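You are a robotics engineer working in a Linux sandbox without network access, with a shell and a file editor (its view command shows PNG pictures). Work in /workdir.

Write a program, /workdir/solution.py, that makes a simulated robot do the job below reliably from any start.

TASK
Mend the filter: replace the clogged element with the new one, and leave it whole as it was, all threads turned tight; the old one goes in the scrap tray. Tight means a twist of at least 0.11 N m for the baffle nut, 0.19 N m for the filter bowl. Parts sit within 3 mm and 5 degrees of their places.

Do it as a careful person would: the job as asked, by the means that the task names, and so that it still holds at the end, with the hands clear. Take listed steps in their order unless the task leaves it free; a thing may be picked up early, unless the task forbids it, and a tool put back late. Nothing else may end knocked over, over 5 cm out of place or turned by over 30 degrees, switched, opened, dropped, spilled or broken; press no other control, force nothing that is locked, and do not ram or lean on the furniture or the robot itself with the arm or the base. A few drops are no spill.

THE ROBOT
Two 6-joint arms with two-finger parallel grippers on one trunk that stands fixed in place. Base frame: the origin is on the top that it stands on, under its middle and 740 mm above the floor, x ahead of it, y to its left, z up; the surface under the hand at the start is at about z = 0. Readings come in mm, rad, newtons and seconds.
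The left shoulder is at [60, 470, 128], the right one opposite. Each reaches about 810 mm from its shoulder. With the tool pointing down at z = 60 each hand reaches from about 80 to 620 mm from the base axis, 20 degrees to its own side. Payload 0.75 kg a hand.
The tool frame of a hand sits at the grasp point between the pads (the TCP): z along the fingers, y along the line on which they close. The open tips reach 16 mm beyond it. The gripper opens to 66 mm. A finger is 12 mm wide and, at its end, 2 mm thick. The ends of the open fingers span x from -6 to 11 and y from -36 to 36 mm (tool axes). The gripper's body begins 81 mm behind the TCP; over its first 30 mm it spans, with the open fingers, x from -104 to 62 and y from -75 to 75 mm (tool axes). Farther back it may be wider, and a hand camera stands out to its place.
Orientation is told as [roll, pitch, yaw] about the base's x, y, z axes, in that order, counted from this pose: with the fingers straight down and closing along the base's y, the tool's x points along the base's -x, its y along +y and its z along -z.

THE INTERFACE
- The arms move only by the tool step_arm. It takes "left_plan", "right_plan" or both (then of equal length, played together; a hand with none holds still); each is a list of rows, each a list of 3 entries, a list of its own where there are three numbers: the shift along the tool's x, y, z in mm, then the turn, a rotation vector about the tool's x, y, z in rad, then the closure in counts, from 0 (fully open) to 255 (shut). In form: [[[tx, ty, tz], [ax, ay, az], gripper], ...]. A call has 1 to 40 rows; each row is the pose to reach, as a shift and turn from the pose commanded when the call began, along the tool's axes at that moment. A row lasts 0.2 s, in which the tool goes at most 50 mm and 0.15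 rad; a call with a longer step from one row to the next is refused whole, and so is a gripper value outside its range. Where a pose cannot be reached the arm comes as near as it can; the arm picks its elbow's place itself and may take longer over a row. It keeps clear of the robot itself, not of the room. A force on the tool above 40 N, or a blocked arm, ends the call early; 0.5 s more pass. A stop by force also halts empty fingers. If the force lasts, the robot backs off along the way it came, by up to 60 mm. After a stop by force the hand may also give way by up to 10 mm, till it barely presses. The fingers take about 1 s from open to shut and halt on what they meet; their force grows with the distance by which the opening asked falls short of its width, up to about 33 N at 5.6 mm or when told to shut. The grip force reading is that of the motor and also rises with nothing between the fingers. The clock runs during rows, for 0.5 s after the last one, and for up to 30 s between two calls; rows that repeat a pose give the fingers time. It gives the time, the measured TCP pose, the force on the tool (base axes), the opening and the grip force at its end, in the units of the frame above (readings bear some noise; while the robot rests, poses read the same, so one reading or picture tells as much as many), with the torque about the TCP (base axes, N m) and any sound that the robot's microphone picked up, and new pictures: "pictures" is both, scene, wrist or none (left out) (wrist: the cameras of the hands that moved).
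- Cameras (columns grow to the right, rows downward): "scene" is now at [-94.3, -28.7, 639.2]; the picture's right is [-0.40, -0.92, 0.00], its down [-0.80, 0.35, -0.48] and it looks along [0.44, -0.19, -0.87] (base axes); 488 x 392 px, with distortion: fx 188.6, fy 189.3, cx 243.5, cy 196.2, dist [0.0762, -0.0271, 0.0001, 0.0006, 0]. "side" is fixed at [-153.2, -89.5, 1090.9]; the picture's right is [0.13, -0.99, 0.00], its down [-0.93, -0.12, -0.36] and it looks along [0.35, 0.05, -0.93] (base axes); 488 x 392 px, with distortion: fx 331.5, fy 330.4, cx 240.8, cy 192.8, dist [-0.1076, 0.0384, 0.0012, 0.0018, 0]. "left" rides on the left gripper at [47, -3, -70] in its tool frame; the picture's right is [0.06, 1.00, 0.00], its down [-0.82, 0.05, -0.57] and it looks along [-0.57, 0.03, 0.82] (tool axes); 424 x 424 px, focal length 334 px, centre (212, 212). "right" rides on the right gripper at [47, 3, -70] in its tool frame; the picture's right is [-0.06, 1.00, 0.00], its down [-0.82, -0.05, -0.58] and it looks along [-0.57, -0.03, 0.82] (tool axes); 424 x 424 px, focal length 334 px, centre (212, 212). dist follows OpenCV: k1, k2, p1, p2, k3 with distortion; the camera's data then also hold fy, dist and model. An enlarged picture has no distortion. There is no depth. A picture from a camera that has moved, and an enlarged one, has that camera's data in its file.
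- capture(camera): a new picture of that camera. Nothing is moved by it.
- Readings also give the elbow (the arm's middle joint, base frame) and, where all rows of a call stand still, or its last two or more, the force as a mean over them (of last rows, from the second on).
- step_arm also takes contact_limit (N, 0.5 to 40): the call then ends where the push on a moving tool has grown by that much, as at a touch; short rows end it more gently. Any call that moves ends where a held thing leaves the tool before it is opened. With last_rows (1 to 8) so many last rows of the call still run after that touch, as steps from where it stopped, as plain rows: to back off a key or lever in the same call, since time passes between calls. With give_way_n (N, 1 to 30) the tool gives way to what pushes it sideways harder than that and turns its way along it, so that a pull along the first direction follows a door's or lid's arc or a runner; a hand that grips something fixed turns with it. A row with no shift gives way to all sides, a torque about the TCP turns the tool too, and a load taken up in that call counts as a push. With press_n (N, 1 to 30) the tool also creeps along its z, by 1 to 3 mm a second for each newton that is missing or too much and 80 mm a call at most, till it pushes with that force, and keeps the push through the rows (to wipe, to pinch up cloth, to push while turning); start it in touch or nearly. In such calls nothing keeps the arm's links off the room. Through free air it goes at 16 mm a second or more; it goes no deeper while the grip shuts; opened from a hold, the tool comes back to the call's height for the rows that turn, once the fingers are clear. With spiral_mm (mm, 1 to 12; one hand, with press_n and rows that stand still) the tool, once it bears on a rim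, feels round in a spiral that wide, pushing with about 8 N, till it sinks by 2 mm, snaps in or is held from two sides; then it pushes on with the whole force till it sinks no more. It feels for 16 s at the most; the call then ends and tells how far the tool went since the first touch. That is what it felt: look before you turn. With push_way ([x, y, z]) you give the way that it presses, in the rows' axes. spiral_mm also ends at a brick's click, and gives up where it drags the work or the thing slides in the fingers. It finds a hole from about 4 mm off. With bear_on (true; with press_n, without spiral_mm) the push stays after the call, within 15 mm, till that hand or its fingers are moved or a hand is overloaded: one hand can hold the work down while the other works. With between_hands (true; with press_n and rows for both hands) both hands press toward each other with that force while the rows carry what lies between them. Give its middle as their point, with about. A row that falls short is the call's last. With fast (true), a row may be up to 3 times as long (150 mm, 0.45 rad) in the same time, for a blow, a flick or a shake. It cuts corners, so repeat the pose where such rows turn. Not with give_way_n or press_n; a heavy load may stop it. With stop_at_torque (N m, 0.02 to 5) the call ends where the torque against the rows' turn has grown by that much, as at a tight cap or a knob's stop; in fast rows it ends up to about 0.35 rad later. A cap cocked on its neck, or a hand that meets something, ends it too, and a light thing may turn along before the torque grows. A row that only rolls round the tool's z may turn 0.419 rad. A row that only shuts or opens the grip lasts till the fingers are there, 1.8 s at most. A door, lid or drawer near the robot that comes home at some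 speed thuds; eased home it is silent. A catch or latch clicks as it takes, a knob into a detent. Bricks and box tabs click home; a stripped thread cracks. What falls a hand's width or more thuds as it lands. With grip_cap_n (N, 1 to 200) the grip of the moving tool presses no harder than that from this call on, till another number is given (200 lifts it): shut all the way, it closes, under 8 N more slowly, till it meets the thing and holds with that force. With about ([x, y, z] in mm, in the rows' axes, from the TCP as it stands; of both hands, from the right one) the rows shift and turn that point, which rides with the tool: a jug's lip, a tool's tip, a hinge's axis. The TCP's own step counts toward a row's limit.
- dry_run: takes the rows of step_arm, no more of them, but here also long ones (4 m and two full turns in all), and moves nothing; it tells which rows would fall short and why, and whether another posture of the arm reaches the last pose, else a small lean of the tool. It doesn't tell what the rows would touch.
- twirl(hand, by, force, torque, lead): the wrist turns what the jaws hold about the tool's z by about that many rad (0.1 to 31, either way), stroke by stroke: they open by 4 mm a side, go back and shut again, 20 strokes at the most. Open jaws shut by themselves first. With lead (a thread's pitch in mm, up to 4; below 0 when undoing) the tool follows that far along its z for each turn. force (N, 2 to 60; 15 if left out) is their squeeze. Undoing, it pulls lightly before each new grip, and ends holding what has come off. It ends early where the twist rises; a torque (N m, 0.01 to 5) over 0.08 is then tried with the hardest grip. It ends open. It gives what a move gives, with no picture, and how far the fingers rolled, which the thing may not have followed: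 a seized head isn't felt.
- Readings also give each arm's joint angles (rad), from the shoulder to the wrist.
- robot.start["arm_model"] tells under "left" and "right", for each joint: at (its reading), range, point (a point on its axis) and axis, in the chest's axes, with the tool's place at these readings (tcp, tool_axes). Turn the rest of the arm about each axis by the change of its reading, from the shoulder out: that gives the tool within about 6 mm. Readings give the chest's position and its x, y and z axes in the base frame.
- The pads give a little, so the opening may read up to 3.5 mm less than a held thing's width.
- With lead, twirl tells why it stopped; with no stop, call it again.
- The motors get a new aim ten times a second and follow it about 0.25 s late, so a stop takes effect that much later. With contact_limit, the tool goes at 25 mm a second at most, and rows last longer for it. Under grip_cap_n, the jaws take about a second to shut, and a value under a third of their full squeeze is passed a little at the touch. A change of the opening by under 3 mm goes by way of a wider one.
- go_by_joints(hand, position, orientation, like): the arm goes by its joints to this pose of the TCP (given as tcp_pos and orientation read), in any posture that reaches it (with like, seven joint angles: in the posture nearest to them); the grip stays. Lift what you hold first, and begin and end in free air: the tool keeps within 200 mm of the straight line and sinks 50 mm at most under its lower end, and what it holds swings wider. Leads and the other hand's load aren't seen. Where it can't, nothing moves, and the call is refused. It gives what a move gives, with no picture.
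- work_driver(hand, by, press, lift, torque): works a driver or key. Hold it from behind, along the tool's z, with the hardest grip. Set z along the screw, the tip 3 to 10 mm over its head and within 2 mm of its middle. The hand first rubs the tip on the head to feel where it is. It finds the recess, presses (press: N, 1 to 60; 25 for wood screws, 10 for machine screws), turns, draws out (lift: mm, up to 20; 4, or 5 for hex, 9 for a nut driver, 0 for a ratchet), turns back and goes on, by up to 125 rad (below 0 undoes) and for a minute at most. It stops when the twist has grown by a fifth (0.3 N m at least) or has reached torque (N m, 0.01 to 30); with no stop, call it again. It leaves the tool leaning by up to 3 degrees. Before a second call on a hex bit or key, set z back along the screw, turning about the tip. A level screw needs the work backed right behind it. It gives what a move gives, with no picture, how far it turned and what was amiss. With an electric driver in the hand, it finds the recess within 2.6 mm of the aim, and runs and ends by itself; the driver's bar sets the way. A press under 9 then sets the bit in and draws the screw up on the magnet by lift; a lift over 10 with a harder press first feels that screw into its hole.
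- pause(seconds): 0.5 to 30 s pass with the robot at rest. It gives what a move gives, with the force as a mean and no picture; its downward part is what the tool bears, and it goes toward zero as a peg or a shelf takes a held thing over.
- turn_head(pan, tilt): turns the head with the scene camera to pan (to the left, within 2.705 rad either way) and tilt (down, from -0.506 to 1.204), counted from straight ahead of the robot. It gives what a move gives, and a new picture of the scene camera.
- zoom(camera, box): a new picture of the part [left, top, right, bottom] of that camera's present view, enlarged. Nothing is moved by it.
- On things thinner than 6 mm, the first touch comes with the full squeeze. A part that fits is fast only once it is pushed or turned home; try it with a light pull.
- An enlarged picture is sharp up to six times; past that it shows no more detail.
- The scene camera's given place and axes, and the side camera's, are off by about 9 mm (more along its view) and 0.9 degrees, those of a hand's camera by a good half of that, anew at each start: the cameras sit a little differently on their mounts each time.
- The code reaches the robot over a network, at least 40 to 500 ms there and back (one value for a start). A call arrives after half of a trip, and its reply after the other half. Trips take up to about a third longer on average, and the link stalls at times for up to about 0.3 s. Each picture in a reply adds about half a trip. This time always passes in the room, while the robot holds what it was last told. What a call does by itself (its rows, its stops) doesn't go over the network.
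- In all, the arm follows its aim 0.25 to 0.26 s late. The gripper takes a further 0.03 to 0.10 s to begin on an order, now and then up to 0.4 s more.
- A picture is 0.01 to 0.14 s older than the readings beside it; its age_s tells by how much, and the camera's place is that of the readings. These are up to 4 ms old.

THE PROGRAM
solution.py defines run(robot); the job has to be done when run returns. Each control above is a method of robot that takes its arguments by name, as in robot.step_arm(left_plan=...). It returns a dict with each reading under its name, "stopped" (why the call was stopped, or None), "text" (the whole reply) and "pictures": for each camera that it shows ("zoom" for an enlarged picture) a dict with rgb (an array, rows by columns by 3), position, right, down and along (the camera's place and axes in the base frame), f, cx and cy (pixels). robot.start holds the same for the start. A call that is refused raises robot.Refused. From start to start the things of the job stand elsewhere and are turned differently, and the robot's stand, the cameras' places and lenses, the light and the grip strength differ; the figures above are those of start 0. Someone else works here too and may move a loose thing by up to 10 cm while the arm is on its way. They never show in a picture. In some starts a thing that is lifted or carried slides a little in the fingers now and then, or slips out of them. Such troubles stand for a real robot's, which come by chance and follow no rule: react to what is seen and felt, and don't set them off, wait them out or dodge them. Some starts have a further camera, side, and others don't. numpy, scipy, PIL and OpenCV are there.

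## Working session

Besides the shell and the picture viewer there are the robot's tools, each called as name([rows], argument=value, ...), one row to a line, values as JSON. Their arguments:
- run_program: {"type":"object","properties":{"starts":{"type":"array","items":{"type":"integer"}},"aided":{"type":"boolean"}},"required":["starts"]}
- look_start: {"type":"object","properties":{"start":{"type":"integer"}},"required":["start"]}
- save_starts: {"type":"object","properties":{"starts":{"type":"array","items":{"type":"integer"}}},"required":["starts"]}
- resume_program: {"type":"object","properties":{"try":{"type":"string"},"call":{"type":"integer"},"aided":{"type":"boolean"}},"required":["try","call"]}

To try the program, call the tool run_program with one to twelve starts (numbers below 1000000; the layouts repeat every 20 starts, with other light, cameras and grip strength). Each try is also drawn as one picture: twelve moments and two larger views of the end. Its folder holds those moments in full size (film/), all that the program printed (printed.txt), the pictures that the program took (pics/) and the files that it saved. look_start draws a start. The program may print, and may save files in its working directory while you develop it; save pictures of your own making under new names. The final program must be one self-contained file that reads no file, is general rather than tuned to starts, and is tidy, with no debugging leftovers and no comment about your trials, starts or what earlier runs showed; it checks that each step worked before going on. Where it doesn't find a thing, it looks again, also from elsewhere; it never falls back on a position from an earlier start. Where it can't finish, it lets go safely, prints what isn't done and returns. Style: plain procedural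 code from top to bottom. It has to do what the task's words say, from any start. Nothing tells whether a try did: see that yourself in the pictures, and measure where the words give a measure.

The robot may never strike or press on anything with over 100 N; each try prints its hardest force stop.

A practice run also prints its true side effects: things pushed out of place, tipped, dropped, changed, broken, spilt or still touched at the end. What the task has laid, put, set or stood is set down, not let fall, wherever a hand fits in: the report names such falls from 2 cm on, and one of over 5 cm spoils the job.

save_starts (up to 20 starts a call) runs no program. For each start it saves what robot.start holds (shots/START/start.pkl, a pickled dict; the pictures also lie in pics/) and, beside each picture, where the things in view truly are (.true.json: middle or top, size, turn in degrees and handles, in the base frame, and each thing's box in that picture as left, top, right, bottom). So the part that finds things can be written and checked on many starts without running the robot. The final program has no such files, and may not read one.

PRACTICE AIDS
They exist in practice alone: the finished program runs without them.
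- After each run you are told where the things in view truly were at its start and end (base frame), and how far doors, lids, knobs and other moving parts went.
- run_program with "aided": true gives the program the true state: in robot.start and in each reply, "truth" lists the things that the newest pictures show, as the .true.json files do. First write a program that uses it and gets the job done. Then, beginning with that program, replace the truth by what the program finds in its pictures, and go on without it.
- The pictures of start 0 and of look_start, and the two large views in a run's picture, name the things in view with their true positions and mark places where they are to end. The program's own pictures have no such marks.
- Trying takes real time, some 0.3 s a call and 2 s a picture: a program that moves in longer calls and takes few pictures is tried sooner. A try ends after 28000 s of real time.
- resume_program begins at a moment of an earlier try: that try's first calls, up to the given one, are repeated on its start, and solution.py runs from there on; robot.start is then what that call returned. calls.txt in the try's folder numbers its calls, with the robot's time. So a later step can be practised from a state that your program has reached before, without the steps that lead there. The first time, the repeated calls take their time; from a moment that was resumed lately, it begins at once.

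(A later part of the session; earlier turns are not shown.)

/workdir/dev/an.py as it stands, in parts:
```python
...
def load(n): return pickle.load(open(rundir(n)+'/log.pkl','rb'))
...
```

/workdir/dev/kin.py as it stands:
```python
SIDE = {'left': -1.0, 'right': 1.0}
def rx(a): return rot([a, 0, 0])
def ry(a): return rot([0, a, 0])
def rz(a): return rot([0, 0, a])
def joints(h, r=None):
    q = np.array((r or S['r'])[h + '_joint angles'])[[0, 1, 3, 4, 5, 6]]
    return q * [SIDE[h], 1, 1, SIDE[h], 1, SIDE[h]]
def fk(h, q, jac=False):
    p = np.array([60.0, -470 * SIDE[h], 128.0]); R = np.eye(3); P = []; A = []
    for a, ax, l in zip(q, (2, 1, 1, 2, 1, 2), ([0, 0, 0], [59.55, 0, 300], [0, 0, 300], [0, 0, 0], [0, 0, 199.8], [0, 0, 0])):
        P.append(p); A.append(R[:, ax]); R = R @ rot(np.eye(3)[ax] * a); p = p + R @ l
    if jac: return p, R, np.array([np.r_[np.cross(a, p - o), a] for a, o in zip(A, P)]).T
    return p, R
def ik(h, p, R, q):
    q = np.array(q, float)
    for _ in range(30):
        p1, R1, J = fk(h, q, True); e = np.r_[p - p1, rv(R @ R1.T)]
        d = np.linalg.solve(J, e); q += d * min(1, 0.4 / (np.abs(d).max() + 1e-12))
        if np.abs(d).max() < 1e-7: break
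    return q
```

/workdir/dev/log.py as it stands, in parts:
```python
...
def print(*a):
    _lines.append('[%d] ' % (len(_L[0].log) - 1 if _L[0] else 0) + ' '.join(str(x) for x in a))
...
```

```bash
cd /workdir && cat dev/vis1.py dev/e4.py dev/e4lib.py dev/e5.py
```

```text
def plan(cam, c, half, z, s, img=None):
    g = np.arange(-half, half + 1e-6, 1 / s)
    X, Y = np.meshgrid(c[0] + g, c[1] + g, indexing='ij')
    uv = proj(cam, np.stack([X, Y, np.full_like(X, z)], -1)).astype(np.float32)
    return cv2.remap(cam['rgb'] if img is None else img, uv[0], uv[1], cv2.INTER_CUBIC)
def peak(m, i, j):
    f = lambda a, b, c: np.clip((a - c) / (2 * (a - 2 * b + c) - 1e-9), -1, 1)
    return np.array([i + f(*m[i - 1:i + 2, j]), j + f(*m[i, j - 1:j + 2])])
def find_screws(cam, F, slack=45, s=2.5, thr=0.55):
    half = 72 + slack; half = 2 * int(half / 2)
    im = plan(cam, F, half, SCREWS[0, 2], s)[:, :, 2].astype(np.float32)
    g = np.arange(-15, 16) / s; rr = np.hypot(*np.meshgrid(g, g))
    t = np.clip(4.6 - rr, 0, 1) * np.clip(rr - 1.1, 0, 1)
    m = np.pad(cv2.matchTemplate(im, cv2.GaussianBlur(t.astype(np.float32), (0, 0), 0.8), cv2.TM_CCOEFF_NORMED), 15)
    md = cv2.dilate(np.clip(m, 0.3, 1), np.ones((7, 7)))
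    c = int(half * s); k = int(slack * s); best = (0,)
    for sc in np.arange(0.92, 1.09, 0.02):
        for a in np.arange(-0.12, 0.121, 0.02):
            o = np.round((SCREWS @ rz(a).T)[:, :2] * sc * s).astype(int) + c
            tot = sum(md[i - k:i + k + 1, j - k:j + k + 1] for i, j in o)
            if tot.max() > best[0]: best = (tot.max(), o + np.unravel_index(tot.argmax(), tot.shape) - k)
    out = {}
    for n, (i, j) in enumerate(best[1]):
        w = m[i - 5:i + 6, j - 5:j + 6]
        if w.shape == (11, 11) and w.max() > thr:
            a, b = np.unravel_index(w.argmax(), w.shape)
            xy = F[:2] + (peak(m, i - 5 + a, j - 5 + b) - c) / s
            uv = proj(cam, [*xy, SCREWS[0, 2]])
            if uv.min() > 7 and uv.max() < 417: out[n] = (uv, w.max())
    return out
def find_knob(cam, P):
    rgb = cam['rgb'].astype(np.float32)
    y = (np.minimum(rgb[..., 0], 1.3 * rgb[..., 1]) - rgb[..., 2]) / (rgb[..., 0] + 15)
    m = cv2.morphologyEx((y > 0.3).astype(np.uint8), cv2.MORPH_OPEN, cv2.getStructuringElement(2, (15, 15)))
    n, lab, st, ce = cv2.connectedComponentsWithStats(m)
    if n < 2: return None
    k = 1 + np.argmax(st[1:, 4]); return ce[k]
def finger_corners(images):
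    g = np.max([cv2.GaussianBlur(im.max(2), (0, 0), 0.6) for im in images], 0).astype(np.float32)
    out = []
    for s, x0 in ((1, 0), (-1, 212)):
        w = cv2.resize(g[80:260, x0:x0 + 212], None, fx=4, fy=4, interpolation=cv2.INTER_CUBIC)
        level = (np.percentile(w, 8) + np.percentile(w, 60)) / 2
        n, lab, st, _ = cv2.connectedComponentsWithStats((w < level).astype(np.uint8))
        v, u = np.nonzero(lab == 1 + np.argmax(st[1:, 4]))
        for d in ((0.7 * s, -0.7), (s, 0.12)):
            t = u * d[0] + v * d[1]; k = t > t.max() - 1.5
            out.append([(u[k].mean() + 0.5) / 4 - 0.5 + x0, (v[k].mean() + 0.5) / 4 - 0.5 + 80])
    return np.array(out)
def roll_path(h, P, z0, y0, y1, pitch, rad=0.125):
    n = int(np.ceil(abs(y1 - y0) / rad)); path = [ARM[h]['q']]
    for y in np.linspace(y0, y1, n + 1)[1:]:
        path.append(solve(h, P + (z0 + (y - y0) * pitch / 2 / np.pi) * UP, down(y), path[-1]))
    return path[1:]
def unscrew(h, F, z, pitch, width, name):
    hd = heading(h, F); y0, y1 = hd - 2.6, hd + 0.2
    for k in range(16):
        drive(h, roll_path(h, F, z, y1 if k else hd, y0, 0)); settle(h, F + z * UP, down(y0), 1.2, 3)
        jaws(h, 0)
        drive(h, roll_path(h, F, z, y0, y1, pitch), pictures='wrist'); z += (y1 - y0) * pitch / 2 / np.pi
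        show(h, 'stroke', name); z1 = tool(h)[0][2]; aim = ARM[h]['aim']
        move(h, F + (z1 + 6) * UP, down(y1), learn=False, pictures='wrist'); show(h, '  pull', name)
        if tool(h)[0][2] > z1 + 4: return z
        play(h, [aim]); jaws(h, width + 14)
def pic(h, F=None):
    r = S['robot'].capture(camera=h); S['r']['truth'] = r['truth']
    if F is not None: check(h, F, r['pictures'][h])
    return r
def put(h, P, z, R, name, w):
    go(h, P + (z + 12) * UP, R, 15)
    for d in (6, 3, 1, -1, -3, -5):
        move(h, P + (z + d) * UP, R, learn=False, pictures='wrist'); show(h, 'put %d' % d, name)
    move(h, P + z * UP, R, learn=False)
    jaws(h, w, pictures='wrist'); show(h, 'open', name)
    move(h, P + (z + 70) * UP, R, 10, pictures='wrist'); show(h, 'up', name)
    move(h, P + 190 * UP, R, pictures='wrist')
def run(robot):
    init(robot); T = truth(robot.start); F = np.array(T['filter bowl']['centre']); F[2] = 0
    for h in SIDE: move(h, tool(h)[0] * [1, 1, 0] + 330 * UP, tool(h)[1])
    for h in SIDE: move(h, np.array([230, -300 * SIDE[h], 330]), down(SIDE[h] * 0.8))
    sc = robot.turn_head(pan=0.0, tilt=1.1)['pictures']['scene']
    h = 'left'; hd = heading(h, F); R = down(hd); B = 'filter bowl'; N = 'baffle nut'; E = 'clogged element'
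    move(h, F - 140 * flat(hd) + 300 * UP, R)
    calibrate(h, F)
    go(h, F + 170 * UP, R); go(h, F + 140 * UP, R, 10); go(h, F + 102 * UP, R, 10)
    z = unscrew(h, F, 102, 2, 50, B); R = down(hd + 0.2)
    move(h, F + 140 * UP, R, 8, pictures='wrist'); show(h, 'lift', B)
    move(h, F + 185 * UP, R, 8, pictures='wrist'); show(h, 'lift', B)
    P = np.array([220., 200, 0]); R = down(heading(h, P))
    move(h, P + 185 * UP, R, pictures='wrist'); show(h, 'carry', B)
    put(h, P, 54, R, B, 66)
    R = down(hd); zoom_at('scene', sc, F + 60 * UP)
    move(h, F - 70 * flat(hd) + 150 * UP, R, pictures='wrist')
    go(h, F + 140 * UP, R); pic(h, F); jaws(h, 42); go(h, F + 116 * UP, R, 10); pic(h, F)
    z = unscrew(h, F, 116, 1, 26, N); R = down(hd + 0.2)
    move(h, F + 160 * UP, R, 8, pictures='wrist'); show(h, 'lift', N)
    P = np.array([130., 180, 0]); R = down(heading(h, P))
    move(h, P + 160 * UP, R, pictures='wrist'); show(h, 'carry', N)
    put(h, P, 22, R, N, 45)
    R = down(hd); zoom_at('scene', sc, F + 60 * UP)
    move(h, F - 70 * flat(hd) + 150 * UP, R, pictures='wrist')
    go(h, F + 140 * UP, R); pic(h, F); go(h, F + 88 * UP, R, 10); pic(h, F)
    jaws(h, 0, pictures='wrist'); show(h, 'shut', E)
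    move(h, F + 160 * UP, R, 8, pictures='wrist'); show(h, 'lift', E)
    P = np.array([260., 110, 0]); R = down(heading(h, P))
    move(h, P + 160 * UP, R, pictures='wrist'); show(h, 'carry', E)
    put(h, P, 30, R, E, 50)
    R = down(hd); zoom_at('scene', sc, F + 60 * UP); zoom_at('scene', sc, [200, 150, 0], 122, 98)
    move(h, F - 70 * flat(hd) + 150 * UP, R, pictures='wrist')
    move(h, F - 70 * flat(hd) + 100 * UP, R, pictures='wrist')
def roll_path(h, P, z0, y0, y1, pitch, rad=0.125):
    n = int(np.ceil(abs(y1 - y0) / rad)); path = [ARM[h]['q']]
    for y in np.linspace(y0, y1, n + 1)[1:]:
        path.append(solve(h, P + (z0 + (y - y0) * pitch / 2 / np.pi) * UP, down(y), path[-1]))
    return path[1:]
def unscrew(h, F, z, pitch, width, name):
    hd = heading(h, F); y0, y1 = hd - 2.6, hd + 0.2
    for k in range(16):
        drive(h, roll_path(h, F, z, y1 if k else hd, y0, 0)); settle(h, F + z * UP, down(y0), 1.2, 3)
        jaws(h, 0)
        drive(h, roll_path(h, F, z, y0, y1, pitch), pictures='wrist'); z += (y1 - y0) * pitch / 2 / np.pi
        show(h, 'stroke', name); z1 = tool(h)[0][2]; aim = ARM[h]['aim']
        move(h, F + (z1 + 6) * UP, down(y1), learn=False, pictures='wrist'); show(h, '  pull', name)
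        if tool(h)[0][2] > z1 + 4: return z
        play(h, [aim]); jaws(h, width + 14)
def pic(h, F=None):
    r = S['robot'].capture(camera=h); S['r']['truth'] = r['truth']
    if F is not None: check(h, F, r['pictures'][h])
    return r
def put(h, P, z, R, name, w):
    go(h, P + (z + 12) * UP, R, 15)
    for d in (6, 3, 1, -1, -3, -5):
        move(h, P + (z + d) * UP, R, learn=False, pictures='wrist'); show(h, 'put %d' % d, name)
    move(h, P + z * UP, R, learn=False)
    jaws(h, w, pictures='wrist'); show(h, 'open', name)
    move(h, P + (z + 70) * UP, R, 10, pictures='wrist'); show(h, 'up', name)
    move(h, P + 190 * UP, R, pictures='wrist')
def pick(h, P, z, w, name, yaw=0):
    R = down(heading(h, P) + yaw)
    move(h, P + 170 * UP, R); jaws(h, w); go(h, P + (z + 50) * UP, R); go(h, P + z * UP, R, 10)
    jaws(h, 0, pictures='wrist'); show(h, 'grip', name)
    move(h, P + 185 * UP, R, 15)
def lower(h, P, z0, z1, R, name):
    for z in np.arange(z0, z1, -1.5):
        r = move(h, P + z * UP, R, learn=False, pictures='wrist'); show(h, 'low %.1f' % z, name)
        if r[h + '_contact_force'][2] > 6: break
def screw(h, F, y0, y1, pitch, width, name, tq):
    for k in range(18):
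        z = tool(h)[0][2] - 0.5
        r = drive(h, roll_path(h, F, z, y1, y0, pitch), pictures='wrist', stop_at_torque=tq); show(h, 'stroke', name)
        if r['stopped']: return
        z = tool(h)[0][2]; jaws(h, width + 14)
        drive(h, roll_path(h, F, z, y0, y1, 0)); settle(h, F + z * UP, down(y1), 1.2, 3); jaws(h, 0)
def brief(h, tag, name):
    r = S['r']; t = truth(r).get(name)
    print(tag, 'p', tool(h)[0].round(1), 'roll %.2f' % ARM[h]['q'][5], 'Fz', r[h + '_contact_force'][2], 'Tz', r[h + '_ft_torque'][2], 'op', r[h + '_opening'], (t['centre'][:2], t['yaw'], t['tilt'], t['foot_top_z']) if t else '')
def probe(h, P, z0, z1, R, name):
    go(h, P + z0 * UP, R, 10, 0.6); p = tool(h)[0]
    for z in np.arange(z0 - 3, z1, -3):
        r = move(h, P + z * UP, R, learn=False)
        if r[h + '_contact_force'][2] > 7: break
    pic(h); brief(h, 'probe from %s' % p.round(1), name)
def screw(h, F, z, y0, y1, pitch, width, name, tq):
    for k in range(18):
        r = drive(h, roll_path(h, F, z if k else tool(h)[0][2] - 1, y1, y0, pitch), pictures='wrist', stop_at_torque=tq); z -= (y1 - y0) / 2 / np.pi * pitch
        if r['stopped'] or k == 0: brief(h, 'stroke %d' % k, name)
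        if r['stopped']: break
        jaws(h, width + 14)
        drive(h, roll_path(h, F, z, y0, y1, 0)); settle(h, F + z * UP, down(y1), 1.2, 3); jaws(h, 0)
    jaws(h, width + 14); move(h, F + z * UP, down(y1 - 1.2)); go(h, F + z * UP, down(y1)); jaws(h, 0); a = ARM[h]
    for k in range(14):
        r = play(h, [a['aim'] + np.eye(6)[5] * (0.02 if k < 3 else 0.07)] * 3, pictures='wrist'); brief(h, 'more', name)
    jaws(h, width + 14); move(h, F + 185 * UP, tool(h)[1])
def run(robot):
    init(robot); F = np.array([164., 0, 0]); h = 'left'; hd = heading(h, F); B = 'filter bowl'; N = 'baffle nut'; E = 'clogged element'
    ARM[h]['cal'] = np.array([17.26,-2.29,-1.53,-55.13,53.9,53.63,2.71,4.96,-5.78,6.4,0.6,-8.58,9.05,4.31,-0.59,3.15]) / np.where(CAL_SPREAD < 1, 1000, 1)
    R = down(hd + 0.2); move(h, tool(h)[0] + 80 * UP, R)
    pick(h, np.array([260., 108, 0]), 26, 50, E)
    move(h, F + 170 * UP, R); go(h, F + 140 * UP, R)
    for d in ([2, 0, 0], [0, 2, 0], [4, 0, 0], [0, 0, 0]): probe(h, F + d, 100, 70, R, E); d[0] + d[1] and move(h, F + 100 * UP, R, 5)
    jaws(h, 45); move(h, F + 170 * UP, R, 10)
    pick(h, np.array([130., 180, 0]), 21, 45, N)
    move(h, F + 160 * UP, R)
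    for d in ([1, 0, 0], [0, 1, 0], [0, -1, 0], [2, 0, 0], [0, 2, 0], [0, -2, 0], [3.5, 0, 0], [0, 3.5, 0], [0, 0, 0]): probe(h, F + d, 140, 110, R, N); d[0] + d[1] and move(h, F + 140 * UP, R, 5)
    screw(h, F, 121, hd - 2.6, hd + 0.2, 1, 25, N, 0.12)
    pick(h, np.array([221., 199, 0]), 55, 66, B)
    move(h, F + 185 * UP, R); go(h, F + 175 * UP, R)
    for d in ([1.5, 0, 0], [0, 1.5, 0], [3, 0, 0], [0, -3, 0], [0, 0, 0]): probe(h, F + d, 124, 95, R, B); d[0] + d[1] and move(h, F + 124 * UP, R, 5)
    screw(h, F, 109, hd - 2.6, hd + 0.2, 2, 50, B, 0.15)
```

```bash
cd /workdir && cat dev/log.py dev/an.py tools/*.sh tools/*.py
```

```text
# ---- development logging wrapper ----
import pickle as _pk, traceback as _tb, builtins as _bi
class _Log:
    def __init__(s, robot):
        s.r = robot; s.start = robot.start; s.Refused = robot.Refused; s.log = []
        s._add('start', {}, robot.start)
    def _add(s, name, kw, rep):
        d = {k: v for k, v in rep.items() if k != 'pictures'}
        d['pictures'] = {c: {k: v for k, v in p.items() if k != 'rgb'} for c, p in rep.get('pictures', {}).items()}
        s.log.append((name, kw, d))
    def note(s, tag, **kw):
        s.log[-1][2].setdefault('notes', []).append((tag, kw))
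    def __getattr__(s, name):
        def f(**kw):
            try:
                rep = getattr(s.r, name)(**kw)
            except s.r.Refused as e:
                s._add(name, kw, {'text': 'REFUSED ' + str(e)}); raise
            s._add(name, kw, rep)
            return rep
        return f
_lines = []
_L = [None]
def print(*a):
    _lines.append('[%d] ' % (len(_L[0].log) - 1 if _L[0] else 0) + ' '.join(str(x) for x in a))
_run = run
def run(robot):
    import numpy
    numpy.set_printoptions(precision=2, suppress=True, linewidth=160)
    L = _L[0] = _Log(robot)
    try:
        _run(L)
    except Exception:
        print(_tb.format_exc())
    _pk.dump(L.log, open('log.pkl', 'wb'))
    open('out.txt', 'w').write('\n'.join(_lines) + '\n')
    _bi.print(('\n'.join(_lines[-1:]))[-120:])
import pickle,glob,json,sys
exec(open('/workdir/dev/base0.py').read()); exec(open('/workdir/dev/kin.py').read())
np.set_printoptions(precision=2,suppress=True,linewidth=170)
def rundir(n): return n if isinstance(n,str) else glob.glob('/workdir/runs/%03d_*'%n)[0] if isinstance(n,int) else glob.glob('/workdir/runs/%03d_start%d'%n)[0]
def load(n): return pickle.load(open(rundir(n)+'/log.pkl','rb'))
def pics(n):
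    "list of (call index, camera name, picture dict with rgb, reply)"
    L=load(n); out=[]; files={}
    for f in sorted(glob.glob(rundir(n)+'/pics/*.png'),key=lambda f:int(f.split('/')[-1].split('_')[0])): files.setdefault(f.split('_')[-1][:-4],[]).append(f)
    last=None
    for i,(name,kw,r) in enumerate(L):
        if 'left_tcp_pos' in r: last=r
        for c,p in r['pictures'].items():
            p=dict(p); f=files[c].pop(0); p['file']=f; p['rgb']=cv2.imread(f)[:,:,::-1].copy(); p['kw']=kw
            out.append((i,c,p,last))
    return out
#!/bin/bash
cd /workdir; cat "$@" dev/log.py > solution.py; python3 -m py_compile solution.py
#!/bin/bash
cd /workdir; d=$(ls -d runs/$1* | tail -1); echo $d; sed 's/ t [0-9.]*//; s/\.0\b//g; s/  */ /g; s/, /,/g; s/\[ /[/g' $d/out.txt
import sys,glob
from PIL import Image, ImageDraw
def mont(files,out,cols=4,scale=1.0):
    ims=[Image.open(f).convert('RGB') for f in files]
    w=int(max(i.width for i in ims)*scale);h=int(max(i.height for i in ims)*scale)
    rows=(len(ims)+cols-1)//cols
    M=Image.new('RGB',(w*cols,h*rows))
    for k,(i,f) in enumerate(zip(ims,files)):
        i=i.resize((int(i.width*scale),int(i.height*scale)),Image.LANCZOS)
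        ImageDraw.Draw(i).text((3,3),'/'.join(f.replace('/pics','').split('/')[-2:]),fill=(255,255,0))
        M.paste(i,((k%cols)*w,(k//cols)*h))
    M.save(out)
if __name__=='__main__':
    mont(sys.argv[4:],sys.argv[1],int(sys.argv[2]),float(sys.argv[3]))
exec(open('/workdir/dev/an.py').read()); sys.path.insert(0,'/workdir/tools'); from mont import mont
d=glob.glob('/workdir/runs/'+sys.argv[1])[0]; idx=[int(a) for a in sys.argv[4:]]
P=pics(d); F=[]
for k in idx:
    c=[x for x in P if x[0]>=k]
    if c: F.append(c[0][2]['file'])
mont(F,'/tmp/m.png',int(sys.argv[2]),float(sys.argv[3]))
```

```bash
cd /workdir && python3 tools/mont.py /tmp/a.png 5 0.8 $(for i in $(seq 0 19); do ls shots/$i/pics/*scene.png; done) && python3 tools/sh.py '009*' 5 0.8 83 85 87 100 101 102 212 213 215 226 227 240 241 242 255 256 257 258 259 260; ls shots/0 shots/0/pics; cat shots/0/pics/*scene.true.json
```

```text
shots/0:
pics
start.pkl

shots/0/pics:
000_left.json
000_left.png
000_left.true.json
000_right.json
000_right.png
000_right.true.json
000_scene.json
000_scene.png
000_scene.true.json
000_side.json
000_side.png
000_side.true.json
{"time_s": 0.0, "things": [{"name": "new element", "centre": [55.0, -61.0, 18.0], "size": [28.0, 28.0, 36.0], "yaw": -86.0, "tilt": 0, "foot_top_z": [0.0, 36.0], "box": [230, 242, 239, 253]}, {"name": "baffle nut", "centre": [164.0, 0.0, 102.0], "size": [35.0, 35.0, 17.0], "yaw": -90.0, "tilt": 0, "foot_top_z": [94.0, 111.0], "box": [195, 212, 207, 223]}, {"name": "filter bowl", "centre": [164.0, 0.0, 97.0], "size": [56.0, 56.0, 97.0], "yaw": -90.0, "tilt": 0, "foot_top_z": [48.0, 145.0], "box": [191, 207, 212, 231]}, {"name": "clogged element", "centre": [164.0, 0.0, 76.0], "size": [28.0, 28.0, 36.0], "yaw": -90.0, "tilt": 0, "foot_top_z": [58.0, 94.0],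 "box": [198, 219, 207, 225]}, {"name": "scrap tray", "top": [156.0, -215.0, 4.0], "size": [124.0, 94.0], "yaw": -65.0}, {"name": "leaflet holder", "centre": [479.0, 540.0, 107.0], "size": [112.0, 45.0, 214.0], "yaw": -90.0, "tilt": 0, "foot_top_z": [0.0, 215.0], "box": [-13, 172, 47, 224]}, {"name": "scrap tray", "centre": [156.0, -215.0, 15.0], "size": [130.0, 100.0, 30.0], "yaw": -65.0, "tilt": 0, "foot_top_z": [0.0, 30.0], "box": [241, 184, 283, 226]}]}
```

View /tmp/a.png

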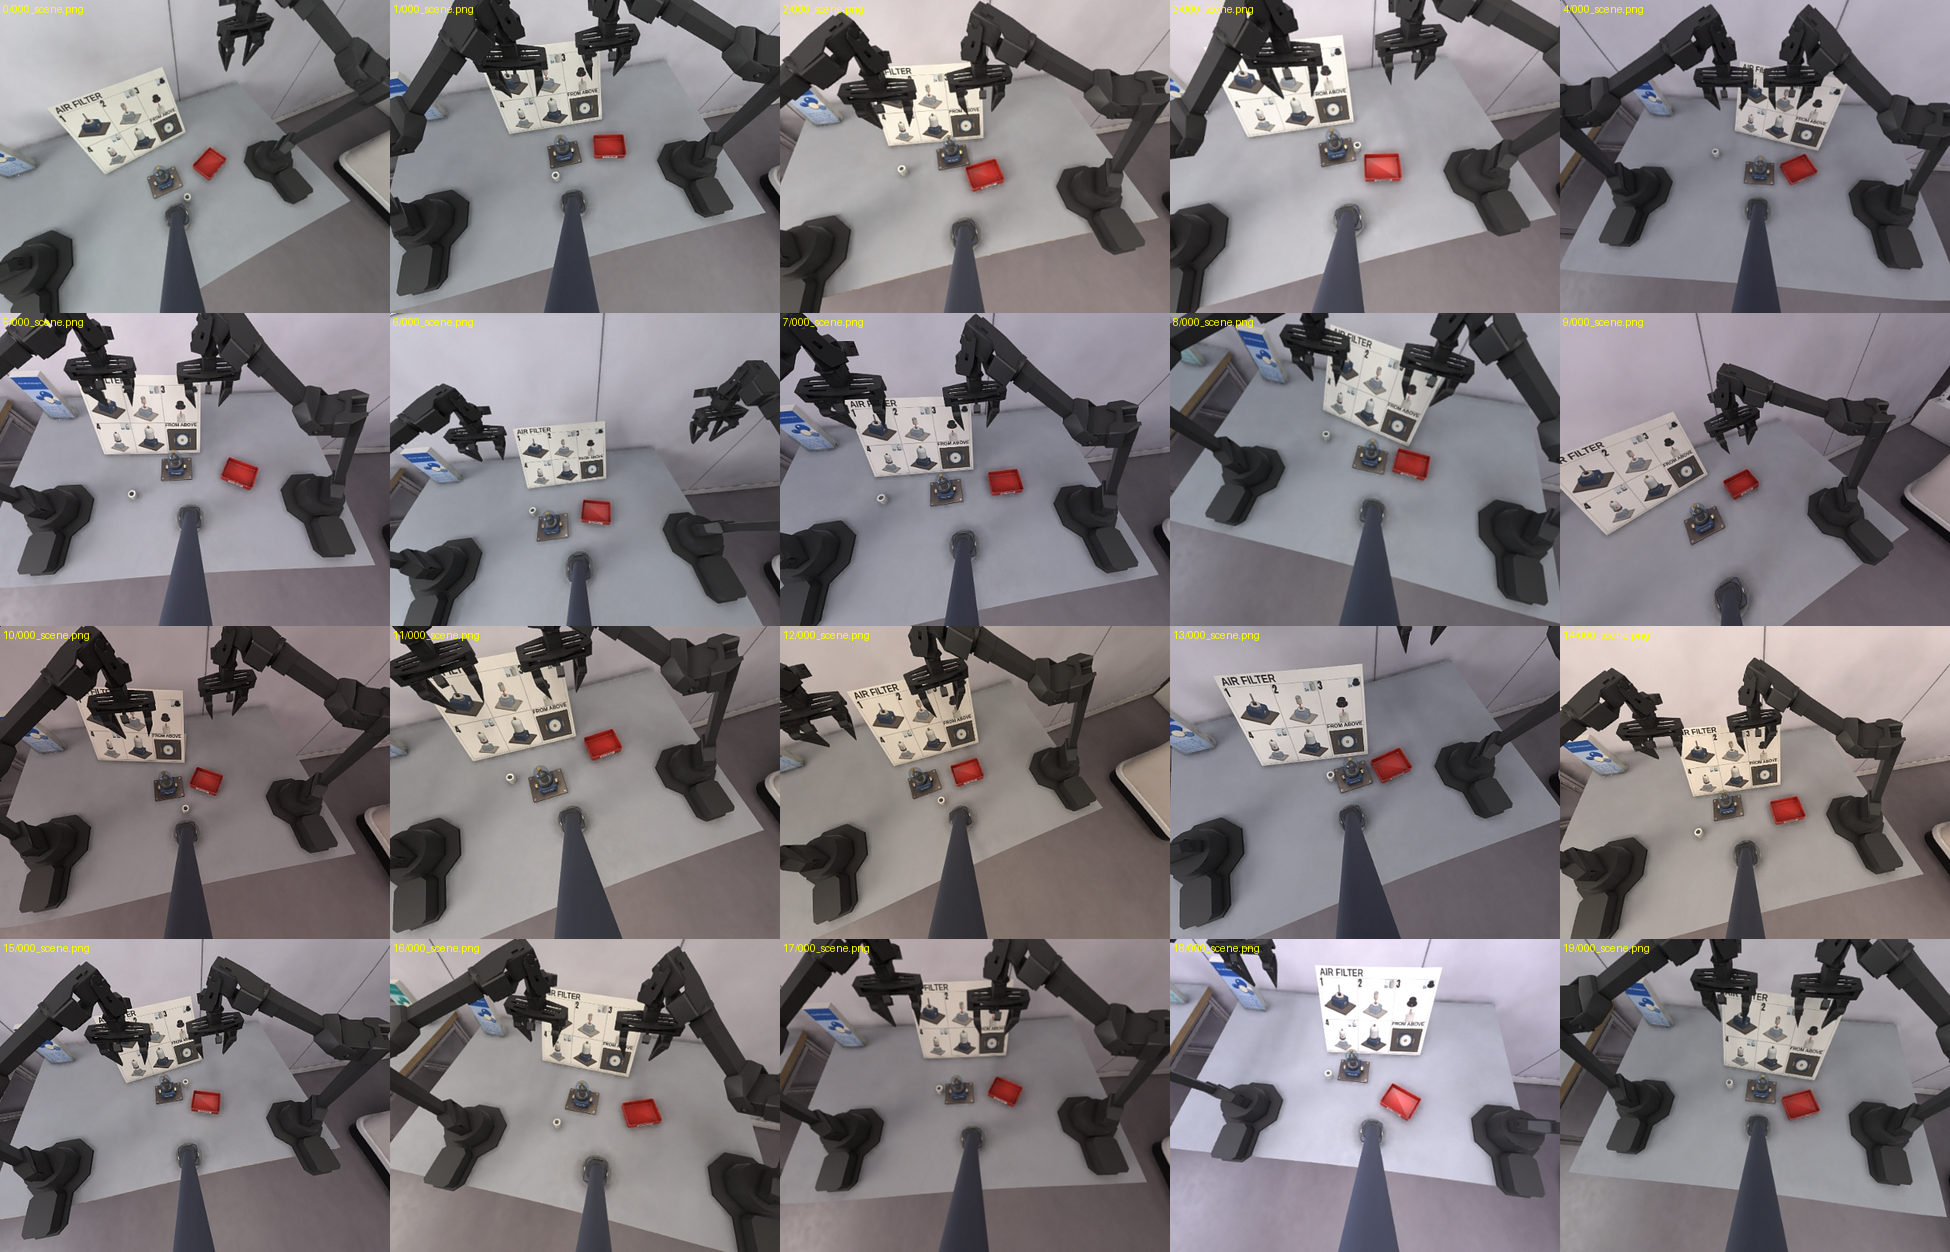

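View /tmp/m.png

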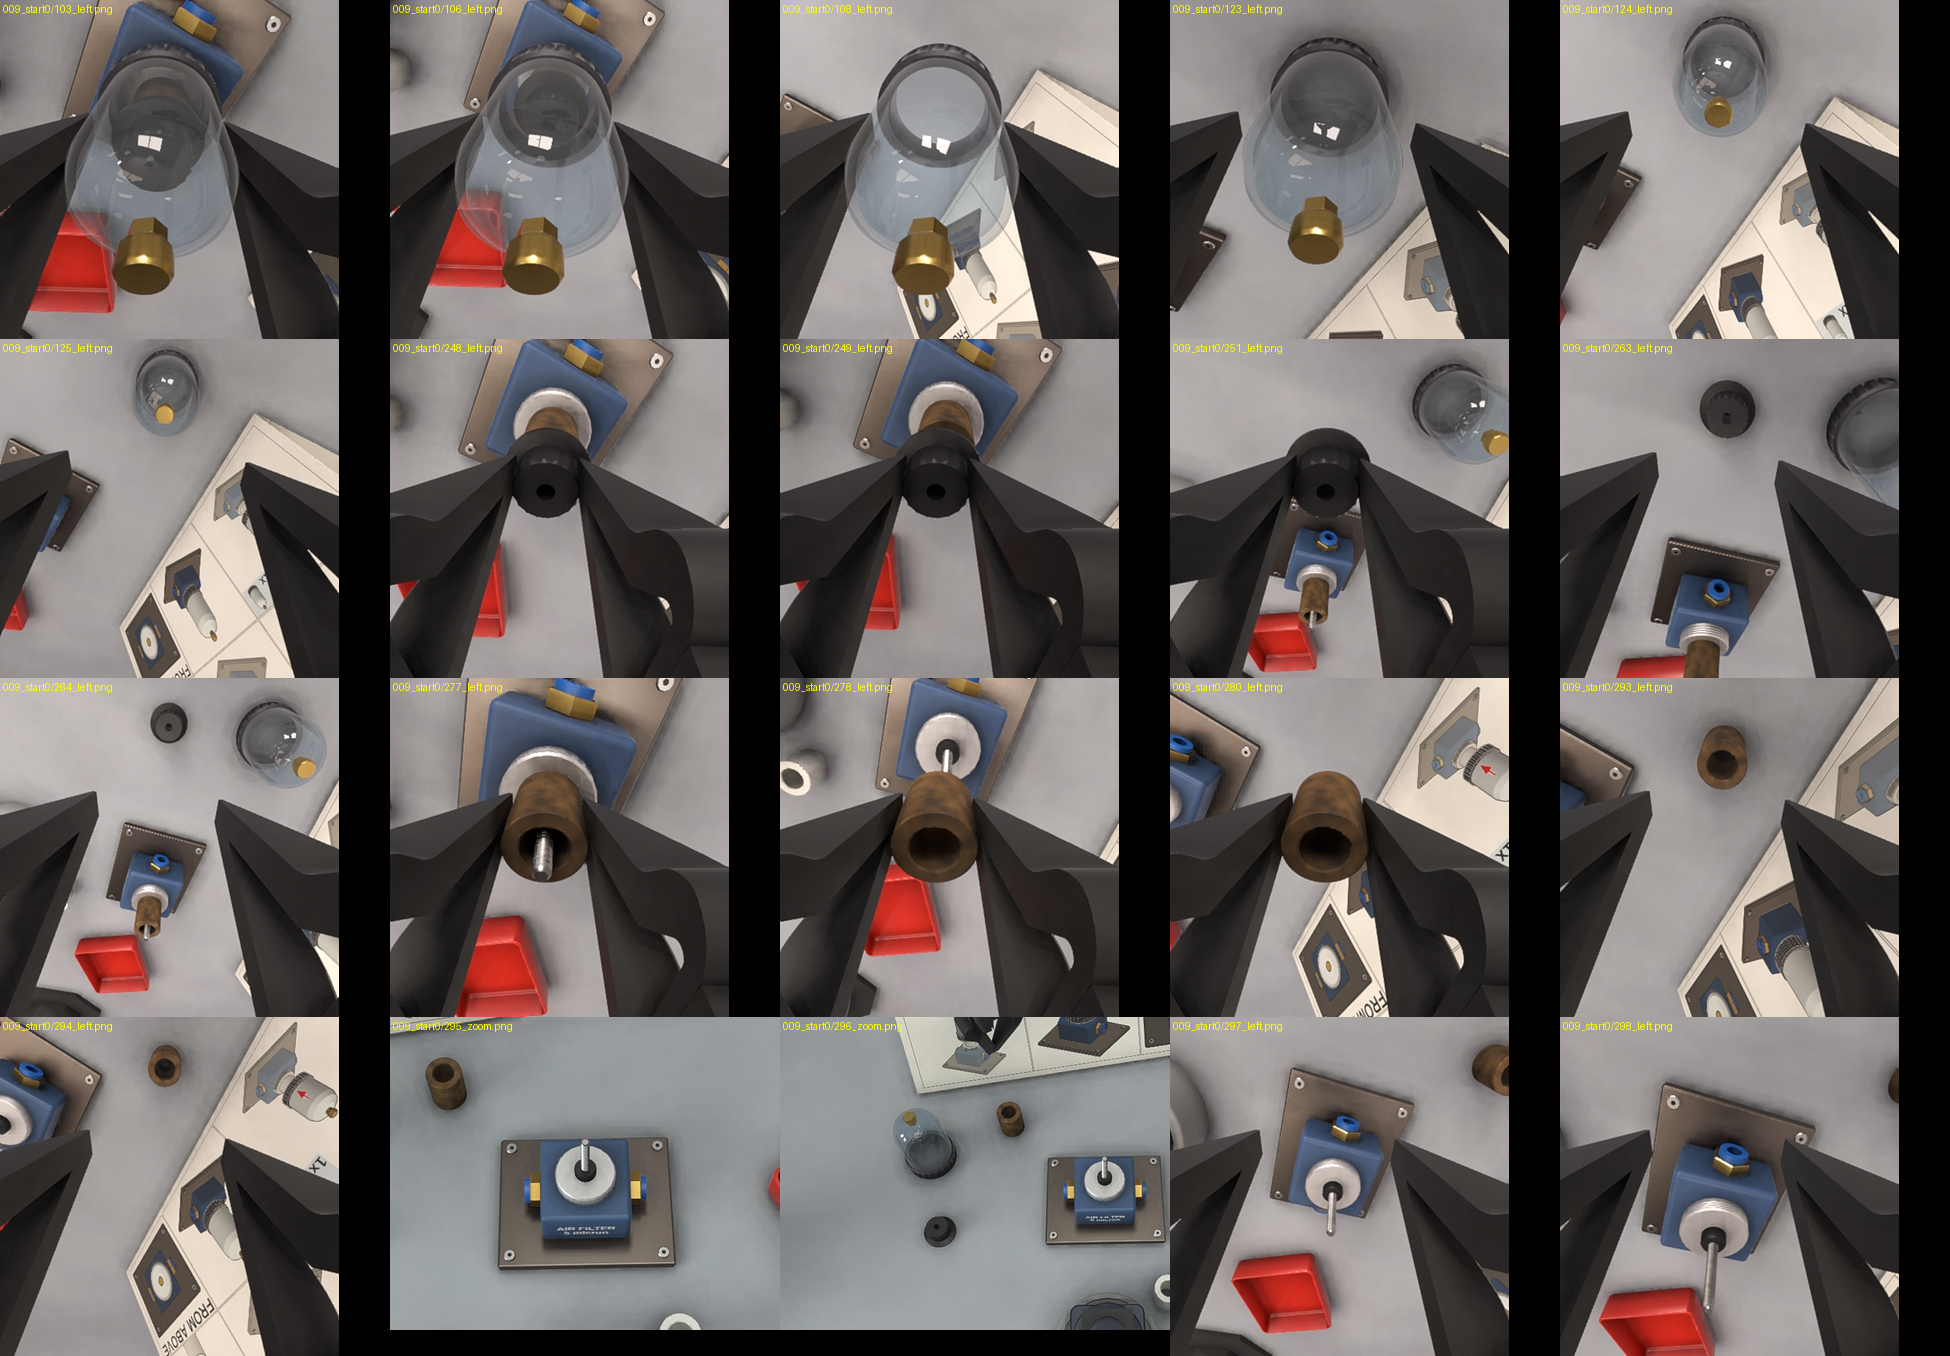

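```bash
cd /workdir && cat > /tmp/l.py <<'E'
import json,glob,pickle,numpy as np
for s in range(20):
    T={}
    for f in glob.glob(f'shots/{s}/pics/*.true.json'):
        for t in json.load(open(f))['things']:
            if 'centre' in t: T[t['name']]=t
    st=pickle.load(open(f'shots/{s}/start.pkl','rb'))
    L=np.array([60,470]);R=np.array([60,-470])
    def d(n):
        if n not in T: return '-'
        c=np.array(T[n]['centre'][:2]); return '%s L%d R%d'%(c.astype(int),np.linalg.norm(c-L),np.linalg.norm(c-R))
    print(s,'F',d('filter bowl'),'| E',d('new element'),'| T',d('scrap tray'),T['scrap tray']['yaw'],[ (n,t['centre'][:2],t['yaw']) for n,t in T.items() if n not in('filter bowl','new element','scrap tray','baffle nut','clogged element','leaflet holder')], np.round(st['left_tcp_pos']),np.round(st['right_tcp_pos']),'side' in st['pictures'])
print(st.keys()); print(st['arm_model']['left'])
E
python3 /tmp/l.py; cat dev/base0.py | head -50; ls runs/009_start0; ls runs/009_start0/film
```

```text
0 F [164   0] L481 R481 | E [ 55 -61] L531 R409 | T [ 156 -215] L691 R272 -65.0 [] [301. 470. 325.] [ 296. -347.  357.] True
1 F [214   0] L494 R494 | E [120  47] L427 R520 | T [ 202 -191] L676 R313 -102.0 [('leaflet', [454.0, 4.0], -92.0)] [281.  66. 294.] [ 308. -172.  294.] True
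2 F [314   0] L534 R534 | E [282 200] L349 R705 | T [ 199 -111] L597 R384 -84.0 [('leaflet', [502.0, 47.0], -96.0)] [263. 120. 295.] [ 270. -101.  294.] True
3 F [264   0] L512 R512 | E [258 -80] L584 R437 | T [ 157 -151] L628 R333 -101.0 [('leaflet', [492.0, 115.0], -92.0)] [284.  53. 294.] [ 280. -215.  295.] True
4 F [164   0] L481 R481 | E [243 206] L321 R700 | T [ 189 -168] L650 R328 -62.0 [('leaflet', [435.0, -88.0], -103.0)] [268. 109. 294.] [280. -72. 294.] True
5 F [214  50] L447 R542 | E [103 216] L257 R687 | T [ 175 -211] L690 R283 -117.0 [('leaflet', [391.0, 152.0], -91.0)] [298. 190. 295.] [281. -66. 294.] True
import numpy as np, cv2
from scipy.spatial.transform import Rotation as Rot
R0 = np.diag([-1.0, 1.0, -1.0])
S = {}
def rot(v): return Rot.from_rotvec(v).as_matrix()
def rv(R): return Rot.from_matrix(R).as_rotvec()
def down(yaw): return rot([0, 0, yaw]) @ R0
def pose(h, r=None):
    r = r or S['r']
    return np.array(r[h + '_tcp_pos']), Rot.from_euler('xyz', r[h + '_orientation']).as_matrix() @ R0
def init(robot):
    S['robot'] = robot; S['r'] = robot.start
    if 'left_tcp_pos' not in S['r']: S['r'] = robot.pause(seconds=0.5)
    S['cmd'] = {h: pose(h) for h in ('left', 'right')}; S['grip'] = {'left': 0, 'right': 0}
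def step(h, rows, **kw):
    r = S['robot'].step_arm(**{h + '_plan': [[[float(x) for x in a], [float(x) for x in b], int(g)] for a, b, g in rows]}, **kw)
    S['r'] = r; S['grip'][h] = rows[-1][2]
    p, R = S['cmd'][h]
    S['cmd'][h] = (p + R @ np.array(rows[-1][0], float), R @ rot(rows[-1][1]))
    if r['stopped']: print('STOP', r['stopped']); S['cmd'][h] = pose(h)
    return r
def move(h, p, R=None, mm=30, rad=0.12, hold=0, **kw):
    p0, Ra = S['cmd'][h]
    if R is None: R = Ra
    d = Ra.T @ (np.array(p) - p0); w = rv(Ra.T @ R)
    n = int(max(1, np.ceil(np.linalg.norm(d) / mm), np.ceil(np.linalg.norm(w) / rad)))
    return step(h, [(d * min(k, n) / n, w * min(k, n) / n, S['grip'][h]) for k in range(1, n + 1 + hold)], **kw)
def shift(h, d, **kw): return move(h, S['cmd'][h][0] + d, **kw)
def grip(h, g, **kw): return step(h, [([0, 0, 0], [0, 0, 0], g)], **kw)
def show(h, tag=''):
    r = S['r']; p, R = pose(h); pc, Rc = S['cmd'][h]
    print(tag, 't', r['t'], 'p', p, 'err', p - pc, np.degrees(rv(R @ Rc.T)), 'F', r[h + '_contact_force'], 'T', r[h + '_ft_torque'], 'open', r[h + '_opening'], r[h + '_grasp_force'])
def proj(cam, P):
    d = np.array(P, float) - cam['position']
    x = d @ cam['right'] / (d @ cam['along']); y = d @ cam['down'] / (d @ cam['along'])
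    if 'dist' in cam:
        k1, k2, p1, p2, k3 = cam['dist']; r2 = x * x + y * y; k = 1 + k1 * r2 + k2 * r2 * r2
        x, y = x * k + 2 * p1 * x * y + p2 * (r2 + 2 * x * x), y * k + p1 * (r2 + 2 * y * y) + 2 * p2 * x * y
    return np.array([cam['cx'] + cam['f'] * x, cam['cy'] + cam.get('fy', cam['f']) * y])
def zoom_at(name, cam, P, w=82, h=66):
    u, v = proj(cam, P); H, W = cam['rgb'].shape[:2]; u = np.clip(u, w / 2, W - w / 2); v = np.clip(v, h / 2, H - h / 2)
    return S['robot'].zoom(camera=name, box=[int(u - w / 2), int(v - h / 2), int(u + w / 2), int(v + h / 2)])
def truth(r): return {t['name']: t for t in r.get('truth', []) if 'centre' in t}
calls.txt
film
film.png
log.pkl
out.txt
pics
printed.txt
solution.py
00_0s.png
01_26s.png
02_45s.png
03_78s.png
04_115s.png
05_141s.png
06_178s.png
07_210s.png
08_272s.png
09_343s.png
10_406s.png
11_502s.pngTraceback (most recent call last):
  File "/tmp/l.py", line 12, in <module>
    print(s,'F',d('filter bowl'),'| E',d('new element'),'| T',d('scrap tray'),T['scrap tray']['yaw'],[ (n,t['centre'][:2],t['yaw']) for n,t in T.items() if n not in('filter bowl','new element','scrap tray','baffle nut','clogged element','leaflet holder')], np.round(st['left_tcp_pos']),np.round(st['right_tcp_pos']),'side' in st['pictures'])
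                                                                              ~^^^^^^^^^^^^^^
KeyError: 'scrap tray'
```

```bash
cd /workdir && sed -i "s/T\['scrap tray'\]\['yaw'\]/T.get('scrap tray',{}).get('yaw')/" /tmp/l.py && python3 /tmp/l.py | tail -n +7
```

```text
6 F [164 100] L384 R579 | E [236 188] L332 R681 | T - None [('leaflet', [478.0, 28.0], -88.0)] [324. 264. 295.] [ 301. -470.  325.] True
7 F [214  50] L447 R542 | E [215 288] L239 R773 | T [ 216 -198] L685 R313 -91.0 [('leaflet', [412.0, 125.0], -94.0)] [290. 203. 328.] [280. -71. 294.] True
8 F [214  50] L447 R542 | E [269 251] L302 R750 | T [ 227 -111] L604 R395 -94.0 [('leaflet', [453.0, 89.0], -104.0)] [281. 215. 295.] [282. -61. 294.] True
9 F [264   0] L512 R512 | E [332   8] L536 R549 | T [ 357 -202] L734 R400 -85.0 [('leaflet', [538.0, 133.0], -77.0)] [397. 470. 289.] [ 301. -184.  295.] True
10 F [214  50] L447 R542 | E [ 98 -11] L482 R460 | T [ 214 -124] L613 R378 -122.0 [('leaflet', [476.0, 144.0], -102.0)] [272.  95. 295.] [ 307. -175.  294.] True
11 F [164  50] L432 R530 | E [223 170] L341 R660 | T [ 261 -206] L705 R331 -88.0 [('leaflet', [443.0, 90.0], -91.0)] [315. 160. 294.] [278. -77. 294.] True
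12 F [214 100] L400 R590 | E [102  50] L422 R521 | T [189 -96] L580 R395 -93.0 [('leaflet', [435.0, -6.0], -94.0)] [281. 214. 295.] [278. -78. 294.] True
13 F [164 -50] L530 R432 | E [184  29] L458 R514 | T [ 155 -203] L679 R283 -83.0 [('leaflet', [373.0, 49.0], -101.0)] [301. 470. 340.] [ 303. -289.  345.] True
14 F [214  50] L447 R542 | E [120 171] L304 R643 | T [ 145 -203] L678 R280 -89.0 [('leaflet', [388.0, -10.0], -92.0)] [299. 189. 295.] [277. -82. 294.] True
15 F [314  50] L490 R578 | E [343 -41] L584 R513 | T [ 223 -119] L611 R387 -109.0 [('leaflet', [546.0, 68.0], -79.0)] [266. 111. 295.] [ 259. -128.  294.] True
16 F [264 100] L422 R605 | E [140 172] L308 R646 | T [ 251 -140] L639 R381 -69.0 [('leaflet', [532.0, 125.0], -93.0)] [282. 213. 296.] [285. -49. 294.] True
17 F [214  50] L447 R542 | E [228 137] L372 R629 | T [ 204 -157] L643 R344 -121.0 [('leaflet', [512.0, 15.0], -91.0)] [311. 168. 315.] [277. -82. 294.] True
18 F [264 100] L422 R605 | E [225 200] L316 R690 | T - None [('leaflet', [456.0, 30.0], -87.0)] [368. 363. 295.] [ 301. -470.  325.] True
19 F [164   0] L481 R481 | E [176 140] L349 R620 | T [ 115 -166] L638 R308 -68.0 [('leaflet', [354.0, -32.0], -95.0)] [267. 110. 295.] [ 267. -109.  294.] True
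dict_keys(['stopped', 'text', 't', 'left_tcp_pos', 'left_orientation', 'left_contact_force', 'left_ft_torque', 'left_opening', 'left_grasp_force', 'left_joint angles', 'left_elbow', 'right_tcp_pos', 'right_orientation', 'right_contact_force', 'right_ft_torque', 'right_opening', 'right_grasp_force', 'right_joint angles', 'right_elbow', 'chest position', 'chest axes', 'head pan, tilt', 'pictures', 'arm_model'])
{'at': [1.04894, 0.24888, 0.0, 1.01648, 0.0, 1.89141, 1.04283], 'range': [[-3.05433, 3.05433], [-1.81514, 1.22173], [0.0, 0.0], [0.03491, 3.10669], [-3.05433, 3.05433], [-1.8326, 2.19911], [-3.05433, 3.05433]], 'point': [[60.0, 470.0, -48.0], [60.0, 470.0, 0.0], [60.0, 470.0, 0.0], [125.6, 355.9, 276.1], [220.7, 190.6, 336.3], [268.3, 107.9, 366.3], [267.5, 109.3, 261.6]], 'axis': [[0.0, 0.0, -1.0], [0.8669, 0.4986, 0.0], [0.0, 0.0, 0.0], [0.8669, 0.4986, 0.0], [-0.4755, 0.8267, -0.3007], [0.8669, 0.4986, 0.0], [0.0075, -0.0131, 0.9999]], 'slides': [False, False, False, False, False, False, False], 'tcp': [266.8, 110.5, 166.6], 'tool_axes': [[-1.0, 0.0052, 0.0068], [0.0052, 0.9999, 0.0131], [-0.0068, 0.0131, -0.9999]]}
```

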